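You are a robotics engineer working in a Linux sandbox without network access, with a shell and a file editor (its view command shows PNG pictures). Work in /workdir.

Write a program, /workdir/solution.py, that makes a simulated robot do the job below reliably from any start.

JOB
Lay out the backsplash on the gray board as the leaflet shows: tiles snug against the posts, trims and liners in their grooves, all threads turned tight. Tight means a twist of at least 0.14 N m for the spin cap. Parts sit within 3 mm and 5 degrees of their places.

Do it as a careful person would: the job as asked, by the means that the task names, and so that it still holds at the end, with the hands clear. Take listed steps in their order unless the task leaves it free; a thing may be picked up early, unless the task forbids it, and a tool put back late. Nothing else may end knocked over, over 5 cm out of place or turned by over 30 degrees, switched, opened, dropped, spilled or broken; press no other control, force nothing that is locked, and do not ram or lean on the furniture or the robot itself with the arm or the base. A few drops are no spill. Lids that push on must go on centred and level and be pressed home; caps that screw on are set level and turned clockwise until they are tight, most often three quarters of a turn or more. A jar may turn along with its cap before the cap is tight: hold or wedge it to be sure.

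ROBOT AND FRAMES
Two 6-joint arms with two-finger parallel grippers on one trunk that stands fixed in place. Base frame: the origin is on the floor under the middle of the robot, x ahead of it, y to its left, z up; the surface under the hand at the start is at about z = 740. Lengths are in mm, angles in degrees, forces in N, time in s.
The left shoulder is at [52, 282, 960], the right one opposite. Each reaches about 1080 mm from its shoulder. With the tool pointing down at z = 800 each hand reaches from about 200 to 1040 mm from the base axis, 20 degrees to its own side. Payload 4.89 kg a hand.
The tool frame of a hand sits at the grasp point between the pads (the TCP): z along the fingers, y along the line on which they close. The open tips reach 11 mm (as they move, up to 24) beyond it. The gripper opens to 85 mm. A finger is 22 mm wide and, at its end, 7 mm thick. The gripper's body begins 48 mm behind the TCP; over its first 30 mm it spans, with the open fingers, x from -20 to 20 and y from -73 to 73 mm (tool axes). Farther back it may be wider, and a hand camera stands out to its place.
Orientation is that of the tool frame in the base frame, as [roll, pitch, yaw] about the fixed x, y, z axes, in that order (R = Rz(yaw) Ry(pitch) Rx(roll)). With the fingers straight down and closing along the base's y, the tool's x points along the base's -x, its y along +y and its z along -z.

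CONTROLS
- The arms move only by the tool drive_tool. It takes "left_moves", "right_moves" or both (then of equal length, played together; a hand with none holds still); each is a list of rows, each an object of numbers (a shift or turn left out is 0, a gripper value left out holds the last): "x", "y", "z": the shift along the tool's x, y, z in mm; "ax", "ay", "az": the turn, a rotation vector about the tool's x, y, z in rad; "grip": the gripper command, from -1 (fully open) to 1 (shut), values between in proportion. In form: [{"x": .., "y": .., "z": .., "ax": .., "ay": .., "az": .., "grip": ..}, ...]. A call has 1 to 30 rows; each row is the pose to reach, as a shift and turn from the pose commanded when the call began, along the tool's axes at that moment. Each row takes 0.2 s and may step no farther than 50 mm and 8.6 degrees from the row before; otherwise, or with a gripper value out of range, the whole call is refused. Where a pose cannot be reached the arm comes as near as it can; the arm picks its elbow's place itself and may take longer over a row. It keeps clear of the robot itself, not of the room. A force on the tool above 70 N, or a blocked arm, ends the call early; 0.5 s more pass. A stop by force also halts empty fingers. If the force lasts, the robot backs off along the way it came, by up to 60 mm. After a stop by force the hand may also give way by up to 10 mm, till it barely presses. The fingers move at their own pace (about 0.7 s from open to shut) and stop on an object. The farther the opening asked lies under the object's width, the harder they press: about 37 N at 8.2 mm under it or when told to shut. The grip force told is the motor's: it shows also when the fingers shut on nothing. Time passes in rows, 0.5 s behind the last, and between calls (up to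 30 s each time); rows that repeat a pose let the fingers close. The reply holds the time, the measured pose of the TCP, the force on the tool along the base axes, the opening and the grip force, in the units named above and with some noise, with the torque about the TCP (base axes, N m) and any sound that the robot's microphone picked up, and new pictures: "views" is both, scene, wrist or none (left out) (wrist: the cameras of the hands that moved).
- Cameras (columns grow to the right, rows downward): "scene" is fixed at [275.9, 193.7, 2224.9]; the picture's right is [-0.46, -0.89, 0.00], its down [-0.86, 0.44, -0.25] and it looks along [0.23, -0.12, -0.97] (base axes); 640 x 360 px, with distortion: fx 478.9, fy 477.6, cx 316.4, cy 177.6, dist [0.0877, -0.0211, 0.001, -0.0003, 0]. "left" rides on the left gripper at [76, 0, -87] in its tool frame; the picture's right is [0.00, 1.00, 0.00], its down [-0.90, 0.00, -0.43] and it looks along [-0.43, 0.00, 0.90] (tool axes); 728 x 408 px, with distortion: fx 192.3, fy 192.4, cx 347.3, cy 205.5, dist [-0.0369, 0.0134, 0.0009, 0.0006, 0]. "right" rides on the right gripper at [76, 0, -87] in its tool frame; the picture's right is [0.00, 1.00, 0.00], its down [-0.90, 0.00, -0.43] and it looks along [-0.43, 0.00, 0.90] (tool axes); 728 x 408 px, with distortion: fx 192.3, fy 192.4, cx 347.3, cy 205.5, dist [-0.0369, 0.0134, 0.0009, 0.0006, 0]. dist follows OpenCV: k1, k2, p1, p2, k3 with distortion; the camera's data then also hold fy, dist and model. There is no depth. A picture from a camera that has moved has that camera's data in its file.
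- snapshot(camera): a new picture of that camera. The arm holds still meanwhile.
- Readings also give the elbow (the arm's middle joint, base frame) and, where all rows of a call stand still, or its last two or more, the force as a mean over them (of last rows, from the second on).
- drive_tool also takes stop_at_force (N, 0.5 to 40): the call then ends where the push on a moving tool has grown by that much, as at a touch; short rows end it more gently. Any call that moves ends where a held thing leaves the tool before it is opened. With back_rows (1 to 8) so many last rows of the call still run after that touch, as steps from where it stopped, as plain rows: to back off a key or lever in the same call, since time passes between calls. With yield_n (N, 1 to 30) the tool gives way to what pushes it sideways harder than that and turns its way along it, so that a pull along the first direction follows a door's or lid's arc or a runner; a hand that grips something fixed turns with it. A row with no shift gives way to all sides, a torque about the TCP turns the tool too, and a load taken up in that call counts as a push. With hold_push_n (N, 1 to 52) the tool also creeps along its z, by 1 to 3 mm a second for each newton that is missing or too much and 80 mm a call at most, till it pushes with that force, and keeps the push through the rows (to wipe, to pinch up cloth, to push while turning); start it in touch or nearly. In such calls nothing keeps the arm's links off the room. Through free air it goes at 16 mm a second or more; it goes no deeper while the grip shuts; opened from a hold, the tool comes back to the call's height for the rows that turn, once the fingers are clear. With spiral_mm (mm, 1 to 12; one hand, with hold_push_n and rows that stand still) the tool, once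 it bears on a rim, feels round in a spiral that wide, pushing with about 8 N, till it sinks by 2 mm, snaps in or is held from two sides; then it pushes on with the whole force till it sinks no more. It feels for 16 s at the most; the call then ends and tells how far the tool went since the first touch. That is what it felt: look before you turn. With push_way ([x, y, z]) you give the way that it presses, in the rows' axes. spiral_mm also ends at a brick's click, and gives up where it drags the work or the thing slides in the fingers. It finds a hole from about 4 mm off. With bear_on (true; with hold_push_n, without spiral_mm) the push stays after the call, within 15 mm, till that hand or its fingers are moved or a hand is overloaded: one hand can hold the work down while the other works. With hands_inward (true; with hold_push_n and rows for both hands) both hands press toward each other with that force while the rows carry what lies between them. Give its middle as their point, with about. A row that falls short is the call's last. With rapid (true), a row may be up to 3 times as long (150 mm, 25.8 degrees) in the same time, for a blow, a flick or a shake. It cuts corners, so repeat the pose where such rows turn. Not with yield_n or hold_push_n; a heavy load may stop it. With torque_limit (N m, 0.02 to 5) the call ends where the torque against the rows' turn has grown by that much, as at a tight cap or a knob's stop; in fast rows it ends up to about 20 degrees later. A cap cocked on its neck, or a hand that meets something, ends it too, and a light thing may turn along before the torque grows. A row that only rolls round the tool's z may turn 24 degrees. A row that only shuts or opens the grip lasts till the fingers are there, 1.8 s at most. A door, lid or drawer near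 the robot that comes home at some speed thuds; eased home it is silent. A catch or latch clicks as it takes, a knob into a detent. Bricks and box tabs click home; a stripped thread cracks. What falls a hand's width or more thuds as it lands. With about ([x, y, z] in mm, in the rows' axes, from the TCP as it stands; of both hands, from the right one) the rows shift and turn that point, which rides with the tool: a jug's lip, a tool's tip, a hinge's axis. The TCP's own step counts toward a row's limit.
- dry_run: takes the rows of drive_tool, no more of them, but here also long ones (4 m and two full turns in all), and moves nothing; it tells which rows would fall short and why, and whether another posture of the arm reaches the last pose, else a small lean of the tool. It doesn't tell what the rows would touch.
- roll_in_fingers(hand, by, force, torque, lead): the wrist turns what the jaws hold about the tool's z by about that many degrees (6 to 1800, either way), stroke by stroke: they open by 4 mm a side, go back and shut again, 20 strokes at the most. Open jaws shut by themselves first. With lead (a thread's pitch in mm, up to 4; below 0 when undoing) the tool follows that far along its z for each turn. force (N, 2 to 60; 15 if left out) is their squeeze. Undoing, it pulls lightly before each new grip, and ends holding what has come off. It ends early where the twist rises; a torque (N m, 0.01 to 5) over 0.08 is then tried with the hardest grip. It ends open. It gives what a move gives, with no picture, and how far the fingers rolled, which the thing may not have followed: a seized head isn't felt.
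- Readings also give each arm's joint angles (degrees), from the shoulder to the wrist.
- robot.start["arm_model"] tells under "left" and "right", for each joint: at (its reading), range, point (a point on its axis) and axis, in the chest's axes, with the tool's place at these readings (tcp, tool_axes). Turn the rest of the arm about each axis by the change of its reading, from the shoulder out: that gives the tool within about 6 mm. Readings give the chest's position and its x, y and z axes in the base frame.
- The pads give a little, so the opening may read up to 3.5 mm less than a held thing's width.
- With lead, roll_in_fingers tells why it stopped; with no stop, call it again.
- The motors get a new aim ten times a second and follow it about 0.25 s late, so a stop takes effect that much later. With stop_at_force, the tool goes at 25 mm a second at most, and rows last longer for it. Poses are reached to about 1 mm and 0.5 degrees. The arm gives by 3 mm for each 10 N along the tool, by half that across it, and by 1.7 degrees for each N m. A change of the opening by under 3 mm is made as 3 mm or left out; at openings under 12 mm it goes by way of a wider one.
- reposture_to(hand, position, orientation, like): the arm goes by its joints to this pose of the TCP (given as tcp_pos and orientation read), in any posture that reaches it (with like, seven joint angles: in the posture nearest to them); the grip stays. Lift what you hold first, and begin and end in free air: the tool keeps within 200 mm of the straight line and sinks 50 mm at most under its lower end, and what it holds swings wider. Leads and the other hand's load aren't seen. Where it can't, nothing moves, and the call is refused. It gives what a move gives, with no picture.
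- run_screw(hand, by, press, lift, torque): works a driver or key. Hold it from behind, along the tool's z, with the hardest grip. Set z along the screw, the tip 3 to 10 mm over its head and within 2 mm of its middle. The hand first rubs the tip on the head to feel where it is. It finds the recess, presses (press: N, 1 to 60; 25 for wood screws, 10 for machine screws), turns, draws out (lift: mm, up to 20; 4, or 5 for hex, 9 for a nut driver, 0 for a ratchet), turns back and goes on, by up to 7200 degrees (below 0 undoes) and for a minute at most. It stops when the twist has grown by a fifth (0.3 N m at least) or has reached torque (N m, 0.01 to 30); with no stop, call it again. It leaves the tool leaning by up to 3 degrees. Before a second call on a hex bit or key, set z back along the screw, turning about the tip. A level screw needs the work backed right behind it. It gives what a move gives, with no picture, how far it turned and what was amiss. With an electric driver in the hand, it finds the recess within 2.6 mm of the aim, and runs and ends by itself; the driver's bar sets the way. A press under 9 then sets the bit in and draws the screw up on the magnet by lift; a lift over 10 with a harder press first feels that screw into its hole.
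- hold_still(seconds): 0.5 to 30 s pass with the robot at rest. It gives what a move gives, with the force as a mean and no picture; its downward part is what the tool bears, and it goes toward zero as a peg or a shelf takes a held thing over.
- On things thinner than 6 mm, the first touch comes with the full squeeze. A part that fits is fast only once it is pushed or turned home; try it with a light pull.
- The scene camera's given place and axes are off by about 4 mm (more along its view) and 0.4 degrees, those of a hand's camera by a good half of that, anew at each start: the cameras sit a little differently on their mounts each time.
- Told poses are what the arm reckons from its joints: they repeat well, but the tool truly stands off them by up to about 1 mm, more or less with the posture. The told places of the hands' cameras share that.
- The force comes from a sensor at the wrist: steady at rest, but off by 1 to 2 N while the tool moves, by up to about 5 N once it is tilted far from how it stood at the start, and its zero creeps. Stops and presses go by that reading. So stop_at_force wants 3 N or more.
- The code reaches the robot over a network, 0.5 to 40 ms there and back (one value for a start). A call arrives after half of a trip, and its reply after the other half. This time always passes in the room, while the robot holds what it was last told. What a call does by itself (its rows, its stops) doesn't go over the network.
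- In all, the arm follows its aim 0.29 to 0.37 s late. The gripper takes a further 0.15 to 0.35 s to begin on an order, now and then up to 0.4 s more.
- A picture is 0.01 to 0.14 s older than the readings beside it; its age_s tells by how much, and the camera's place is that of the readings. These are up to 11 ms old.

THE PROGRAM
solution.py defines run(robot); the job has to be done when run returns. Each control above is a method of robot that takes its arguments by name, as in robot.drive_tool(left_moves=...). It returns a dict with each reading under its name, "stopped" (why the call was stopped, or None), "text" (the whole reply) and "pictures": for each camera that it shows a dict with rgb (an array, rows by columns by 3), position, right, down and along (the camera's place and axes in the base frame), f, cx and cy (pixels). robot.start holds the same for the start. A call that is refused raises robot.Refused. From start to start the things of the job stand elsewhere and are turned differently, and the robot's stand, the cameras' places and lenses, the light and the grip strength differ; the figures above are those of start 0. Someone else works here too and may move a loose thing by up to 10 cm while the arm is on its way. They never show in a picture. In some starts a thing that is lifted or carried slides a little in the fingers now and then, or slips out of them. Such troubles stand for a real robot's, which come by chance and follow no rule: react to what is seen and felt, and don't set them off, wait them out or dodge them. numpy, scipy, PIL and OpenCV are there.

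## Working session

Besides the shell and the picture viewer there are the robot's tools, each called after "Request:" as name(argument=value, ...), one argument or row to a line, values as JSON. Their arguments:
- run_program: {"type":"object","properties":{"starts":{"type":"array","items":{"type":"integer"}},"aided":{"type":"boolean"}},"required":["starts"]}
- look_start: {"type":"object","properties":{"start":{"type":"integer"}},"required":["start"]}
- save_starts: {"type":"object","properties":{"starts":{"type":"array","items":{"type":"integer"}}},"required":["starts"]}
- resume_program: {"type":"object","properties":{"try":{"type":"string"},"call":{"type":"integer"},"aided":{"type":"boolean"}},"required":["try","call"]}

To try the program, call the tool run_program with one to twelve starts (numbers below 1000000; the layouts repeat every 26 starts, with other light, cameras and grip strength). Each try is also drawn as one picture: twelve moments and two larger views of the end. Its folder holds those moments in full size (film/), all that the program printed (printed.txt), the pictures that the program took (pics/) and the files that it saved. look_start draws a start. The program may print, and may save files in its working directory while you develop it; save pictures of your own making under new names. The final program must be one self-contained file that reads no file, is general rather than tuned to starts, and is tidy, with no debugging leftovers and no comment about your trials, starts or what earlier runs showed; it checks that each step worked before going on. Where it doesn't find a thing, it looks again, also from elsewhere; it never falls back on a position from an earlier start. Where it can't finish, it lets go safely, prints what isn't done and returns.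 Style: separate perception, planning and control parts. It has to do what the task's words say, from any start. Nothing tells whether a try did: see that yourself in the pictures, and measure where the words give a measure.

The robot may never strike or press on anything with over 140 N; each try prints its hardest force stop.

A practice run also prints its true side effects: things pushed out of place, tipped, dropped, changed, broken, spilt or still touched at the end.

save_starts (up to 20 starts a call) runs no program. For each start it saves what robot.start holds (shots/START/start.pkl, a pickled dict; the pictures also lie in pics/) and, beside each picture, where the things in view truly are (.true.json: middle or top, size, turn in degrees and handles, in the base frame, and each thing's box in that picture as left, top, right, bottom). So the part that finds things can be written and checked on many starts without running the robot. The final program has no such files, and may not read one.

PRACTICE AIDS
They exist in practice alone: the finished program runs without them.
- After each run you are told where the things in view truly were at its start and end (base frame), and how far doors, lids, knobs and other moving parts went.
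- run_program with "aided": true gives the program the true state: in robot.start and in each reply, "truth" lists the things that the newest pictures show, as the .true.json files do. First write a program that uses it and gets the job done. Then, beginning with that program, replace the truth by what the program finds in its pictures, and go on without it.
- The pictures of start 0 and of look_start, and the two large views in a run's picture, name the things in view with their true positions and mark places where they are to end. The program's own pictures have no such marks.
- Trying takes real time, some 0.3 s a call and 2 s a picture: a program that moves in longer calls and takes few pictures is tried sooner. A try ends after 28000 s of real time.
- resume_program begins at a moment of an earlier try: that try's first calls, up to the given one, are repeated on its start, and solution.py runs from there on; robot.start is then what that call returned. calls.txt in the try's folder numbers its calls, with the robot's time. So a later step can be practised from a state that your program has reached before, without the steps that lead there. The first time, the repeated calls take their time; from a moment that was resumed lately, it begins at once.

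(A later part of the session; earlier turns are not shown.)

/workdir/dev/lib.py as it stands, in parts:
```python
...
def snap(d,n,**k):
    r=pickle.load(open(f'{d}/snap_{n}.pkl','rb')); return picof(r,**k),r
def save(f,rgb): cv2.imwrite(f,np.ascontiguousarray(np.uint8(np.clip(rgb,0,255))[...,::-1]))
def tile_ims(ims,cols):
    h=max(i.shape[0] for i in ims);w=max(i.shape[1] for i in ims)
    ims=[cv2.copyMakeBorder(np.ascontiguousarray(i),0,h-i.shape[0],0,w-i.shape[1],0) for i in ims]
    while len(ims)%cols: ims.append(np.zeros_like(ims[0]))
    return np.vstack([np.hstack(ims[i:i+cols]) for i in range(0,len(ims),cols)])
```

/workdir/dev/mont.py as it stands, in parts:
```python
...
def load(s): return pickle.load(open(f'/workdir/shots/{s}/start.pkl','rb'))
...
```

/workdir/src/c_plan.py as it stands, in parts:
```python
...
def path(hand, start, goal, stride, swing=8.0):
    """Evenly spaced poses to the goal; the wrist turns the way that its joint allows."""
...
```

```bash
cd /workdir && cat dev/lib.py dev/base.py dev/e1.py dev/e2.py dev/e4.py dev/t4.py dev/show.py; cat runs/011_start0/printed.txt | head -40; cat runs/011_start0/calls.txt | tail -20
```

```text
import glob,pickle,sys,time,json
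for f in sorted(glob.glob('/workdir/src/[a-c]_*.py')): exec(compile(open(f).read(),f,'exec'))
np.set_printoptions(precision=2,suppress=True,linewidth=200)
def toolof(r,h): return pose(r[h+'_tcp_pos'],rotation=turn('xyz',r[h+'_orientation']))
def tool_from_cam(d):
    cam=pose(d['position'],rotation=np.c_[d['right'],d['down'],d['along']])
    a=np.arctan2(0.43,0.903)
    m=pose([76,0,-87],rotation=np.c_[[0,1,0],[-np.cos(a),0,-np.sin(a)],[-np.sin(a),0,np.cos(a)]])
    return cam@inverse(m)
def picof(r,mount=np.zeros(6),h=None,gap=85):
    h=h or list(r['pictures'])[0]
    d=r['pictures'][h];t=tool_from_cam(d)
    p=Picture(d,mount,[(gripper(gap),t)]);p.tool=t
    return p
def snap(d,n,**k):
    r=pickle.load(open(f'{d}/snap_{n}.pkl','rb')); return picof(r,**k),r
def save(f,rgb): cv2.imwrite(f,np.ascontiguousarray(np.uint8(np.clip(rgb,0,255))[...,::-1]))
def tile_ims(ims,cols):
    h=max(i.shape[0] for i in ims);w=max(i.shape[1] for i in ims)
    ims=[cv2.copyMakeBorder(np.ascontiguousarray(i),0,h-i.shape[0],0,w-i.shape[1],0) for i in ims]
    while len(ims)%cols: ims.append(np.zeros_like(ims[0]))
    return np.vstack([np.hstack(ims[i:i+cols]) for i in range(0,len(ims),cols)])
import numpy as np, cv2, pickle
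from scipy.spatial.transform import Rotation as Rot
np.set_printoptions(precision=2,suppress=True,linewidth=200)
def rpy(o): return Rot.from_euler('xyz',o,degrees=True).as_matrix()
DOWN=np.diag([-1.,1,-1])
def Rz(a): return Rot.from_euler('z',a,degrees=True).as_matrix()
def Ry(a): return Rot.from_euler('y',a,degrees=True).as_matrix()
def Rx(a): return Rot.from_euler('x',a,degrees=True).as_matrix()
def G(w): return float(np.clip(1-2*w/85,-1,1))
class B:
    def __init__(s,robot):
        s.r=robot; s.last=dict(robot.start); s.n=0
        s.cmd={h:s.pose(h) for h in('left','right')}
    def pose(s,h): return np.array(s.last[h+'_tcp_pos']),rpy(s.last[h+'_orientation'])
    def upd(s,r):
        s.last.update(r); return r
    def rep(s,h,tag):
        r=s.last;p,R=s.pose(h);pc,Rc=s.cmd[h]
        print(tag,h[0],p,'err',p-pc,np.degrees(Rot.from_matrix(R@Rc.T).as_rotvec()),'F',r[h+'_wrist_force'],'T',r[h+'_wrist_torque'],'gap',r[h+'_finger_gap'],r[h+'_grip_force'],r['stopped'] or '',r['time_s'])
    def move(s,h,p,R=None,step=45,grip=None,hold=1,tag='mv',**kw):
        p0,R0=s.cmd[h]; p=np.array(p,float)
        if R is None: R=R0
        d=R0.T@(p-p0); rv=Rot.from_matrix(R0.T@R).as_rotvec()
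        n=int(max(1,np.ceil(np.linalg.norm(d)/step),np.ceil(np.degrees(np.linalg.norm(rv))/8)))
        rows=[]
        for i in list(range(1,n+1))+[n]*hold:
            t=i/n
            row=dict(zip(('x','y','z','ax','ay','az'),map(float,np.r_[d*t,rv*t])))
            if grip is not None: row['grip']=grip
            rows.append(row)
        r=s.upd(s.r.drive_tool(**{h+'_moves':rows[:30]},**kw))
        t=min(1,30/n); s.cmd[h]=(p0+R0@d*t,R0@Rot.from_rotvec(rv*t).as_matrix())
        if t<1 and not r['stopped']: return s.move(h,p,R,step,grip,hold,tag,**kw)
        if r['stopped']: s.cmd[h]=s.pose(h)
        s.rep(h,tag)
        return r
    def rel(s,h,d,**kw): return s.move(h,s.cmd[h][0]+d,**kw)
    def grip(s,h,w): return s.rel(h,[0,0,0],grip=G(w),hold=0,tag=f'grip{w}')
    def snap(s,c,name=None):
        r=s.upd(s.r.snapshot(camera=c)); p=r['pictures'][c]
        s.n+=1
        pickle.dump(r,open(f'snap_{name or s.n}.pkl','wb'))
        return p
def tip(g): return np.sqrt(57**2-(g/2-5.5)**2)-32.2
BX,BY=679.8,39.0
def wrap(a,p=360): return (a+p/2)%p-p/2
def truth(b,h,name,near):
    b.snap(h,name)
    for t in b.last['truth']:
        if np.hypot(t['centre'][0]-near[0],t['centre'][1]-near[1])<130: print('    ',t['name'],t['centre'],t['yaw'],t['tilt'],t['foot_top_z'])
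def fine(b,h,p,R):
    b.move(h,p,R,tag='fine')
    e=np.array(p)-b.pose(h)[0]; e[2]=0
    if np.abs(e).max()>0.3: b.move(h,b.cmd[h][0]+e,tag='fine2')
def pick(b,h,x,y,yaw,w,gh,op,per=180):
    R=Rz(wrap(yaw,per))@DOWN
    b.move(h,[x,y,860],R,grip=G(op),tag='over')
    b.move(h,[x,y,740+gh+tip(w)],step=25,tag='down')
    b.grip(h,0)
    b.move(h,[x,y,860],tag='lift')
def post(b,x,y,yaw,py,n):
    h='left'
    pick(b,h,x,y,yaw,8,17,35,90)
    z=749+17+tip(8)
    b.move(h,[BX,BY+py,850],DOWN)
    fine(b,h,[BX,BY+py,z+8],DOWN)
    b.snap(h,f'post{n}_hover')
    b.rel(h,[0,0,-11],step=1,stop_at_force=4,tag='touch')
    print('depth',b.pose(h)[0][2]-z)
    r=b.upd(b.r.drive_tool(left_moves=[{}]*3,hold_push_n=10,spiral_mm=3)); print(r['text'][:400]); b.cmd[h]=b.pose(h); b.rep(h,'spiral')
    print('depth',b.pose(h)[0][2]-z)
    b.grip(h,30)
    b.rel(h,[0,0,60])
    truth(b,h,f'post{n}_done',(BX,BY+py))
def tile(b,h,x,y,yaw,sx,ty,n):
    pick(b,h,x,y,yaw,50,3,70)
    R=Rz(90 if wrap(yaw,180)>0 else -90)@DOWN
    z=752+3+tip(50)
    tx=BX+sx*(26.5+11)
    b.move(h,[tx,BY+ty,850],R)
    fine(b,h,[tx,BY+ty,z+20],R)
    b.snap(h,f'tile{n}_hover')
    b.rel(h,[0,0,-22],step=2,stop_at_force=4,tag='touch')
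    print('depth',b.pose(h)[0][2]-z)
    b.grip(h,55)
    b.rel(h,[0,0,60])
    truth(b,h,f'tile{n}_set',(BX,BY+ty))
    px=BX+sx*(51.5+11)
    b.move(h,[px+sx*16,BY+ty,830],DOWN,grip=G(50))
    b.move(h,[px+sx*16,BY+ty,z],step=25)
    b.move(h,[px-sx*2,BY+ty,z],step=1,stop_at_force=4,tag='push')
    print('push end',sx*(b.pose(h)[0][0]-px))
    b.rel(h,[sx*5,0,0]);b.rel(h,[0,0,60])
    truth(b,h,f'tile{n}_done',(BX,BY+ty))
def run(robot):
    b=B(robot)
    b.move('right',[450,-600,1000])
    post(b,655,513,-71,-103,0);post(b,734,496,127,0,1);post(b,819,488,-54,103,2)
    tile(b,'left',672,360,-90,-1,154.5,0)
    tile(b,'left',496,254,21,-1,51.5,1)
    b.move('left',[450,600,1000],DOWN)
    tile(b,'right',748,-267,88,-1,-51.5,2)
    tile(b,'right',676,-253,-85,-1,-154.5,3)
    b.move('right',[450,-600,1000],DOWN)
    tile(b,'left',842,346,64,1,154.5,4)
    b.move('left',[450,600,1000],DOWN)
    tile(b,'right',614,-415,134,1,51.5,5)
    tile(b,'right',891,-295,-82,1,-154.5,7)
    b.move('right',[450,-600,1000],DOWN)
    tile(b,'left',749,355,-82,1,-51.5,6)
    b.move('left',[450,600,1000],DOWN)
    b.move('right',[450,-200,900],DOWN)
    truth(b,'right','caps',(450,-100))
    print([t for t in b.last['truth'] if 'cap' in t['name']])
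def tip(g): return np.sqrt(57**2-(g/2-5.5)**2)-32.2
def wrap(a,p=360): return (a+p/2)%p-p/2
def truth(b,h,name,key):
    b.snap(h,name)
    out=[t for t in b.last['truth'] if key in t['name']]
    for t in out: print('    ',t)
    return out
def fine(b,h,p,R):
    b.move(h,p,R,tag='fine')
    e=np.array(p)-b.pose(h)[0]; e[2]=0
    if np.abs(e).max()>0.3: b.move(h,b.cmd[h][0]+e,tag='fine2')
def run(robot):
    b=B(robot);h='right'
    b.move(h,[430,-208,840],DOWN)
    x,y=410,-208;R=Rz(-86)@DOWN
    b.move(h,[x,y,840],R,grip=G(50))
    b.move(h,[x,y,740+8+tip(22)],step=25)
    b.grip(h,0)
    b.move(h,[x,y,850])
    R=Rz(90)@DOWN
    b.move(h,[679.3,142.7,850],R)
    z=764+8+tip(22)
    fine(b,h,[679.3,142.7,z+30],R)
    b.snap(h,'hover')
    b.rel(h,[0,0,-32],step=2,stop_at_force=4,tag='touch')
    print('above tiles',b.pose(h)[0][2]-z)
    truth(b,h,'c1','')
    for k in range(11):
        r=b.upd(b.r.drive_tool(right_moves=[{'az':np.radians(12)},{'az':np.radians(22)},{'az':np.radians(22)},{'az':np.radians(22)}],hold_push_n=5,torque_limit=0.2))
        print(k,r['right_tcp_pos'],r['right_orientation'],r['right_wrist_force'],r['right_wrist_torque'],r['stopped'],r['right_joint angles'][-1],r['text'][-200:].split('\n')[-1] if r['stopped'] else '')
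    truth(b,h,'c2','')
def tip(g): return np.sqrt(57**2-(g/2-5.5)**2)-32.2
def run(robot):
    b=B(robot);h='right'
    def show(tag,r):
        t=r['text']; extra=[l for l in t.split('\n') if 'sound' in l or 'heard' in l]
        print(tag,r['right_tcp_pos'],r['right_orientation'],r['right_wrist_force'],r['right_wrist_torque'],r['right_finger_gap'],(r['stopped'] or '')[:150],r['right_joint angles'][-1],extra,r['time_s'])
    def roll(a,n,**k):
        rows=[{'az':np.radians(a*(i+1)/n)} for i in range(n)]
        r=b.upd(b.r.drive_tool(right_moves=rows,**k));return r
    def grip(w): r=b.upd(b.r.drive_tool(right_moves=[{'grip':G(w)}]));show('grip',r)
    pass
    lims=[0.1,0.05,0.05,0.05,0.1,0.1,0.1,0.2,0.2,0.3,0.3]
    for i in range(24):
        if not lims: break
        lim=lims[0]
        if b.last['right_joint angles'][-1]>100:
            grip(50); show('back',roll(-180,8)); grip(0)
        r=roll(60,20,torque_limit=lim,hold_push_n=3); show('turn%g'%lim,r)
        if r['stopped']: lims.pop(0); print({k:r[k] for k in r.keys() if k not in robot.start and k!='truth' and 'mean' not in k})
    b.snap(h,'x')
from lib import *
NAMES={'leveling post':POST,'teal glazed tile':TILES['teal'],'white glazed tile':TILES['white'],'yellow glazed tile':TILES['yellow'],'brass edge trim':LONG_TRIM,'pencil liner':LINER,'short end trim':SHORT_TRIM,'spin cap':CAP}
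for s in map(int,sys.argv[1:]):
    t0=time.time();ps=[];truth={}
    for n in ['sv%d'%k for k in range(6)]+['mid','leaf']:
        p,r=snap(f'runs/008_start{s}',n);ps.append(p)
        for t in r['truth']: truth[(t['name'],round(t['centre'][0]/20),round(t['centre'][1]/20))]=t
    board=find_board(ps[:6]);leaf=find_leaflet(ps,board)
    print(s,'board',board[:3,3],round(yaw_of(board),1),'leaf',leaf[:3,3],round(yaw_of(leaf),1),round(tilt_of(leaf),1))
    print(' ',''.join(c[0] for c in read_pattern(ps[-1],leaf)))
    known=[(BOARD,board),(LEAFLET,leaf)];out=[]
    for kind,n in((LONG_TRIM,1),(TILES['yellow'],2),(TILES['teal'],3),(TILES['white'],3),(SHORT_TRIM,2),(LINER,2),(CAP,3),(POST,3)):
        fits=find_parts(ps,kind,n+1,WORK_AREA,known);o=[]
        for f in fits:
            c=[t for t in truth.values() if NAMES[t['name']] is kind]
            t=min(c,key=lambda t:np.hypot(*(t['centre'][:2]-f.pose[:2,3]))) if c else None
            d=np.hypot(*(t['centre'][:2]-f.pose[:2,3])) if t else 999
            o.append(f"{f.score:.2f}:"+(f"{d:.0f}/{wrap(t['yaw']-yaw_of(f.pose),kind.period):.0f}" if d<30 else f"({f.pose[0,3]:.0f},{f.pose[1,3]:.0f})"))
        known+=[(kind.solid,f.pose) for f in fits[:n]]
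        out.append(kind.name[:6]+('!!' if len(fits)!=n else '')+' '+' '.join(o))
    print('  '+' | '.join(out),round(time.time()-t0))
import sys,cv2,numpy as np
# usage: show.py out scale cols files...
out,sc,cols=sys.argv[1],float(sys.argv[2]),int(sys.argv[3])
ims=[]
for f in sys.argv[4:]:
    crop=None
    if ':' in f: f,c=f.split(':'); crop=list(map(int,c.split(',')))
    im=cv2.imread(f)
    if crop: im=im[crop[1]:crop[3],crop[0]:crop[2]]
    if 'scene' not in f and 'tmp/' not in f and 'film' not in f: im=im[::-1,::-1]
    im=cv2.resize(im,None,fx=sc,fy=sc,interpolation=cv2.INTER_CUBIC if sc>=1 else cv2.INTER_AREA)
    cv2.putText(im,f.split('/')[-1][:-4],(3,14),0,0.5,(0,255,255),1)
    ims.append(im)
h=max(i.shape[0] for i in ims);w=max(i.shape[1] for i in ims)
ims=[cv2.copyMakeBorder(i,0,h-i.shape[0],0,w-i.shape[1],0) for i in ims]
while len(ims)%cols: ims.append(np.zeros_like(ims[0]))
cv2.imwrite(out,np.vstack([np.hstack(ims[i:i+cols]) for i in range(0,len(ims),cols)]))
mv r [ 430.  -207.9  839.4] err [ 0.   0.1 -0.6] [-0.   0.  -0.1] F [0.7, 0.3, 0.5] T [-0.05, 0.07, 0.0] gap 50.5 0.1  372.1
mv r [ 410.2 -208.3  839.8] err [ 0.2 -0.3 -0.2] [-0.11  0.09  0.1 ] F [0.7, 0.2, 0.0] T [-0.03, 0.08, 0.01] gap 50.5 0.0  375.2
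mv r [ 409.8 -208.   772.4] err [-0.2   0.   -0.13] [-0.11  0.09  0.1 ] F [0.5, 0.4, 0.6] T [-0.07, 0.07, 0.01] gap 50.5 0.0  376.7
grip0 r [ 409.9 -208.   772.5] err [-0.1   0.   -0.03] [-0.11  0.09  0.1 ] F [0.5, 0.0, 0.9] T [-0.03, 0.06, 0.01] gap 22.0 36.6  378.8
mv r [ 409.8 -207.9  849.6] err [-0.2  0.1 -0.4] [-0.11  0.09  0.1 ] F [0.5, -0.1, -0.6] T [0.0, 0.05, 0.0] gap 22.0 36.6  380.1
mv r [679.3 142.3 850.6] err [ 0.  -0.4  0.6] [ 0.   0.1 -0.2] F [0.2, -0.2, -0.2] T [0.01, 0.02, 0.01] gap 22.0 36.7  385.4
fine r [679.7 142.5 826.7] err [ 0.4  -0.2   0.17] [ 0.1 -0.  -0.2] F [0.0, 0.4, 0.8] T [-0.06, -0.01, 0.0] gap 22.0 36.8  386.5
fine2 r [679.6 142.4 826.7] err [ 0.7  -0.5   0.17] [ 0.   0.1 -0.2] F [0.2, 0.4, 0.5] T [-0.06, 0.01, 0.0] gap 22.0 36.8  387.6
touch r [679.6 142.5 818.5] err [0. 0. 0.] [0. 0. 0.] F [0.3, 0.5, 1.5] T [-0.11, 0.02, 0.01] gap 22.0 36.8 stopped in row 8 (right hand): the force on the tool changed by as much as was asked; the commanded pose now lies on the row's line, as far along as the tool got 389.7
above tiles 21.9659714104489
     {'name': 'leveling post', 'centre': [617.0, 475.0, 758.0], 'size': [34.0, 34.0, 37.0], 'yaw': -73.0, 'tilt': 0, 'foot_top_z': [740.0, 777.0]}
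     {'name': 'leveling post', 'centre': [679.0, 40.0, 768.0], 'size': [34.0, 34.0, 37.0], 'yaw': 90.0, 'tilt': 0, 'foot_top_z': [749.0, 786.0]}
     {'name': 'leveling post', 'centre': [679.0, 143.0, 767.0], 'size': [34.0, 34.0, 37.0], 'yaw': -90.0, 'tilt': 0, 'foot_top_z': [749.0, 786.0]}
     {'name': 'teal glazed tile', 'centre': [653.0, 195.0, 758.0], 'size': [100.0, 50.0, 12.0], 'yaw': -90.0, 'tilt': 0, 'foot_top_z': [752.0, 764.0]}
     {'name': 'white glazed tile', 'centre': [647.0, -11.0, 758.0], 'size': [100.0, 50.0, 12.0], 'yaw': 95.0, 'tilt': 0, 'foot_top_z': [752.0, 764.0]}
     {'name': 'white glazed tile', 'centre': [647.0, 92.0, 758.0], 'size': [100.0, 50.0, 12.0], 'yaw': 84.0, 'tilt': 0, 'foot_top_z': [752.0, 764.0]}
     {'name': 'yellow glazed tile', 'centre': [625.0, -119.0, 758.0], 'size': [100.0, 50.0, 12.0], 'yaw': -58.0, 'tilt': 0, 'foot_top_z': [752.0, 764.0]}
     {'name': 'white glazed tile', 'centre': [705.0, 195.0, 758.0], 'size': [100.0, 50.0, 12.0], 'yaw': 91.0, 'tilt': 0, 'foot_top_z': [752.0, 764.0]}
     {'name': 'yellow glazed tile', 'centre': [706.0, 92.0, 758.0], 'size': [100.0, 50.0, 12.0], 'yaw': 90.0, 'tilt': 0, 'foot_top_z': [752.0, 764.0]}
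     {'name': 'teal glazed tile', 'centre': [705.0, -12.0, 758.0], 'size': [100.0, 50.0, 12.0], 'yaw': -91.0, 'tilt': 0, 'foot_top_z': [752.0, 764.0]}
     {'name': 'teal glazed tile', 'centre': [705.0, -115.0, 758.0], 'size': [100.0, 50.0, 12.0], 'yaw': -90.0, 'tilt': 0, 'foot_top_z': [752.0, 764.0]}
     {'name': 'brass edge trim', 'centre': [822.0, 14.0, 752.0], 'size': [409.0, 12.0, 24.0], 'yaw': -85.0, 'tilt': 0, 'foot_top_z': [740.0, 764.0]}
     {'name': 'pencil liner', 'centre': [911.0, 141.0, 752.0], 'size': [203.0, 16.0, 24.0], 'yaw': -99.0, 'tilt': 0, 'foot_top_z': [740.0, 764.0]}
     {'name': 'short end trim', 'centre': [930.0, 453.0, 752.0], 'size': [103.0, 12.0, 24.0], 'yaw': -168.0, 'tilt': 0, 'foot_top_z': [740.0, 764.0]}
     {'name': 'pencil liner', 'centre': [901.0, -96.0, 752.0], 'size': [203.0, 16.0, 24.0], 'yaw': -100.0, 'tilt': 0, 'foot_top_z': [740.0, 764.0]}
     {'name': 'short end trim', 'centre': [1031.0, -158.0, 752.0], 'size': [103.0, 12.0, 24.0], 'yaw': 11.0, 'tilt': 0, 'foot_top_z': [740.0, 764.0]}
0 [679.3, 142.8, 818.4] [179.9, 0.1, -112.2] [-0.1, -0.1, 4.5] [-0.06, 0.08, 0.01] None -34.8 
1 [679.0, 142.8, 816.0] [179.9, 0.1, -133.9] [0.7, 0.6, -0.1] [-0.04, 0.02, 0.0] None -13.0 
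2 [679.6, 142.7, 808.5] [179.9, 0.1, -155.9] [0.4, 0.3, 0.3] [-0.05, 0.06, -0.01] None 8.9 
3 [679.8, 142.8, 803.0] [179.8, 0.1, -178.0] [0.4, 1.1, 4.3] [-0.09, 0.04, 0.03] None 31.0 
4 [679.7, 142.6, 802.9] [179.8, 0.2, 160.0] [1.0, 1.9, 3.8] [0.03, -0.01, 0.05] None 53.0 
5 [679.8, 142.8, 802.6] [179.8, 0.2, 137.9] [-0.1, 0.2, 5.7] [-0.08, 0.14, 0.01] None 75.2 
6 [679.8, 142.6, 802.6] [179.8, -0.1, 115.8] [0.1, 0.2, 4.2] [-0.09, 0.08, 0.03] None 97.2 
7 [679.7, 142.8, 802.5] [179.9, -0.1, 93.8] [0.0, -0.2, 4.3] [-0.07, 0.12, 0.03] None 119.3 
8 [679.5, 142.8, 802.2] [-180.0, 0.0, 71.9] [-1.1, -0.2, 4.0] [-0.06, 0.02, 0.03] None 141.2 
9 [679.4, 142.8, 802.0] [-180.0, 0.0, 49.8] [0.0, 0.4, 4.0] [-0.07, 0.11, 0.04] None 163.2 
10 [679.4, 142.6, 801.9] [-179.8, -0.1, 37.7] [-0.7, 2.2, 5.6] [-0.01, 0.15, 0.03] None 175.3 
     {'name': 'leveling post', 'centre': [617.0, 475.0, 758.0], 'size': [34.0, 34.0, 37.0], 'yaw': -73.0, 'tilt': 0, 'foot_top_z': [740.0, 777.0]}
     {'name': 'leveling post', 'centre': [679.0, 40.0, 768.0], 'size': [34.0, 34.0, 37.0], 'yaw': 90.0, 'tilt': 0, 'foot_top_z': [749.0, 786.0]}
     {'name': 'leveling post', 'centre': [680.0, 143.0, 767.0], 'size': [34.0, 34.0, 37.0], 'yaw': -92.0, 'tilt': 0, 'foot_top_z': [749.0, 786.0]}
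193 378.8 s drive_tool
194 380.1 s drive_tool
195 385.4 s drive_tool
196 386.5 s drive_tool
197 387.6 s drive_tool
198 387.6 s snapshot
199 389.7 s drive_tool
200 389.7 s snapshot
201 391.2 s drive_tool
202 392.7 s drive_tool
203 394.2 s drive_tool
204 395.7 s drive_tool
205 397.1 s drive_tool
206 398.6 s drive_tool
207 400.1 s drive_tool
208 401.6 s drive_tool
209 403.1 s drive_tool
210 404.6 s drive_tool
211 405.7 s drive_tool
212 405.7 s snapshot
```

View /workdir/start0/pics/000_scene.png

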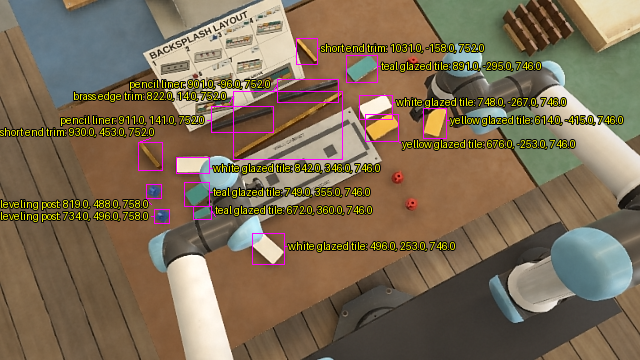

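```bash
cd /workdir && python3 - <<'E'
import json,glob
zs=set()
for f in glob.glob('shots/*/pics/*scene.true.json'):
    d=json.load(open(f))
    d=d if isinstance(d,list) else d.get('things',d)
    for t in d: zs.add((t['name'],t['foot_top_z'][0]))
print(zs)
print(open('runs/011_start0/pics/'+sorted(x.split('/')[-1] for x in glob.glob('runs/011_start0/pics/*right.json'))[-1]).read())
E
grep -h "stopped\|left the" runs/009_start0/printed.txt runs/013_start0/printed.txt| cut -c1-330 | sed 's/.*gap//' | sort | uniq | awk '{ $1="";$2="";print}' | sed 's/[0-9.]*$//; s/row [0-9]*/row N/' | sort | uniq -c; ls runs/009_start0; cd dev && cd .. && python3 dev/t5.py 2 11 31
```

```text
{('pencil liner', 740.0), ('short end trim', 740.0), ('yellow glazed tile', 740.0), ('teal glazed tile', 740.0), ('brass edge trim', 740.0), ('white glazed tile', 740.0), ('leveling post', 740.0)}
{"position": [739.5, 188.9, 888.4], "right": [0.611, -0.7917, -0.0033], "down": [-0.7143, -0.5532, 0.4287], "along": [-0.3412, -0.2596, -0.9035], "f": 192.3, "cx": 347.3, "cy": 205.5, "fy": 192.4, "dist": [-0.0369, 0.0134, 0.0009, 0.0006, 0], "model": "radial", "age_s": 0.029}
      1   143.6, 793.5] [-179.8, 0.2, -82.0] [0.3, 0.9, 1.2] [-0.12, 0.04, -0.01] 21.2 stopped in row N (right hand): the torque grew by the amount asked; the commanded pose is now the measured one -64.9 [] 
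      1   143.6, 793.7] [179.6, -0.2, 121.1] [0.6, 1.2, 1.2] [-0.01, 0.03, 0.0] 20.5 stopped in row N (right hand): the torque grew by the amount asked; the commanded pose is now the measured one 91.9 [] 
      1   143.6, 793.8] [179.7, -0.3, 120.4] [0.2, 0.1, 0.5] [-0.04, 0.05, -0.01] 20.5 stopped in row N (right hand): the torque grew by the amount asked; the commanded pose is now the measured one 92.7 [] 
      1   143.7, 793.5] [-179.7, 0.3, -77.2] [0.8, 0.1, 1.0] [-0.07, 0.04, 0.09] 20.5 stopped in row N (right hand): the torque grew by the amount asked; the commanded pose is now the measured one -69.8 [] 
      1   143.7, 793.5] [-179.7, 0.3, -79.0] [0.3, 0.5, 0.8] [-0.1, 0.01, -0.01] 20.8 stopped in row N (right hand): the torque grew by the amount asked; the commanded pose is now the measured one -67.9 [] 
      1   143.7, 793.7] [179.7, -0.2, 116.5] [-0.1, 0.4, 0.9] [-0.07, 0.02, -0.01] 20.5 stopped in row N (right hand): the torque grew by the amount asked; the commanded pose is now the measured one 96.5 [] 
      1   143.7, 793.7] [179.7, -0.3, 118.5] [-0.1, 0.2, 0.6] [-0.02, 0.0, -0.01] 20.5 stopped in row N (right hand): the torque grew by the amount asked; the commanded pose is now the measured one 94.5 [] 
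      1   143.8, 793.6] [-179.7, 0.4, -71.7] [0.0, 0.3, 0.7] [-0.04, 0.04, 0.01] 20.5 stopped in row N (right hand): the torque grew by the amount asked; the commanded pose is now the measured one -75.3 [] 
      1   143.8, 793.6] [-179.7, 0.4, -74.7] [0.6, 0.3, 0.8] [-0.03, 0.09, -0.02] 20.5 stopped in row N (right hand): the torque grew by the amount asked; the commanded pose is now the measured one -72.2 [] 
      1   143.8, 793.6] [179.7, -0.2, 111.3] [-0.2, 0.7, 0.9] [-0.1, 0.0, -0.02] 20.5 stopped in row N (right hand): the torque grew by the amount asked; the commanded pose is now the measured one 101.7 [] 
      1   143.8, 793.7] [179.7, -0.2, 114.2] [0.4, 0.1, 0.8] [0.0, 0.09, 0.0] 20.5 stopped in row N (right hand): the torque grew by the amount asked; the commanded pose is now the measured one 98.8 [] 
      4   row N (right hand)': 'the torque grew by the amount asked; the commanded pose is now the measured one'}
      7   stopped in row N (left hand): the force on the tool changed by as much as was asked; the commanded pose now lies on the row's line, as far along as the tool got 
      5   stopped in row N (right hand): the force on the tool changed by as much as was asked; the commanded pose now lies on the row's line, as far along as the tool got 
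      1   stopped in row N (right hand): the held thing left the tool; the commanded pose is now the measured one 
calls.txt
film
film.png
pics
printed.txt
snap_caps.pkl
snap_post0_done.pkl
snap_post0_hover.pkl
snap_post1_done.pkl
snap_post1_hover.pkl
snap_post2_done.pkl
snap_post2_hover.pkl
snap_tile0_done.pkl
snap_tile0_hover.pkl
snap_tile0_set.pkl
snap_tile1_done.pkl
snap_tile1_hover.pkl
snap_tile1_set.pkl
snap_tile2_done.pkl
snap_tile2_hover.pkl
snap_tile2_set.pkl
snap_tile3_done.pkl
snap_tile3_hover.pkl
snap_tile3_set.pkl
snap_tile4_done.pkl
snap_tile4_hover.pkl
snap_tile4_set.pkl
snap_tile5_done.pkl
snap_tile5_hover.pkl
snap_tile5_set.pkl
snap_tile6_done.pkl
snap_tile6_hover.pkl
snap_tile6_set.pkl
snap_tile7_done.pkl
snap_tile7_hover.pkl
snap_tile7_set.pkl
solution.py
(np.float64(522.6258775786456), np.float64(-3.3915109192946424)) [3.4, 12.2, 0.0, 100.5, 112.8, 89.9, 3.4] 522.3619392317958
(np.float64(502.21079089189533), np.float64(-4.111637374560272)) [-4.0, 7.6, 0.0, 104.2, 111.8, 90.0, -4.1] 501.8923191439693
(np.float64(730.2901360447502), np.float64(175.27291693813135)) 175.3
2 19 
   left spin cap[1029. -230.] r lean 24 roll 0 gap 44 -> [ 900. -240.] 2
   left short trim[973. 345.] l lean 6 roll -6 gap 34 -> [900. 360.] 2
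   right short trim[1026. -402.] r lean 12 roll 12 gap 34 -> [ 900. -390.] None
   long trim NOGRASP
   right liner[920. -82.] r lean 8 roll -0 gap 38 -> [ 900. -120.] 2
11 24 
   middle spin cap[1071. -284.] r lean 32 roll -0 gap 44 -> [ 900. -300.] 2
   left short trim[996. 324.] l lean 8 roll -0 gap 34 -> [900. 330.] 2
   left liner NOGRASP
   right liner NOGRASP
31 21 
   left spin cap[ 652. -214.] r lean 0 roll 0 gap 44 -> [ 660. -240.] 2
   left short trim[1016.  360.] l lean 8 roll 0 gap 34 -> [900. 360.] 2
   right short trim[1029. -288.] r lean 14 roll -12 gap 34 -> [ 900. -300.] None
   long trim[855.  19.] r lean 10 roll 6 gap 20 -> [880. -60.] 2
   right liner[ 955. -104.] r lean 6 roll -6 gap 38 -> [ 900. -120.] None
```

```bash
cd /workdir && python3 - <<'E'
import sys; sys.path.insert(0,'dev')
from lib import *
ims=[]
for s in (2,11,31):
    p,r=snap(f'runs/008_start{s}','leaf'); ims.append(p.rgb[::-1,::-1])
    print(s,[(t['name'][:6],t['centre'][:2],t['yaw']) for t in r['truth'] if 'trim' in t['name'] or 'liner' in t['name']])
save('tmp/a.png',tile_ims(ims,2))
E
```

```text
2 [('brass ', [849.0, 26.0], -88.0), ('pencil', [900.0, 176.0], -85.0), ('short ', [967.0, 345.0], -90.0), ('pencil', [919.0, -80.0], -87.0), ('short ', [1024.0, -398.0], -92.0)]
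11 [('brass ', [898.0, 57.0], -92.0), ('pencil', [943.0, 170.0], -86.0), ('short ', [997.0, 326.0], -21.0), ('pencil', [846.0, 46.0], -91.0), ('short ', [917.0, -244.0], -20.0)]
31 [('brass ', [851.0, 22.0], -88.0), ('pencil', [949.0, 166.0], 100.0), ('short ', [1012.0, 361.0], 154.0), ('pencil', [952.0, -102.0], -95.0), ('short ', [1026.0, -286.0], -106.0)]
```

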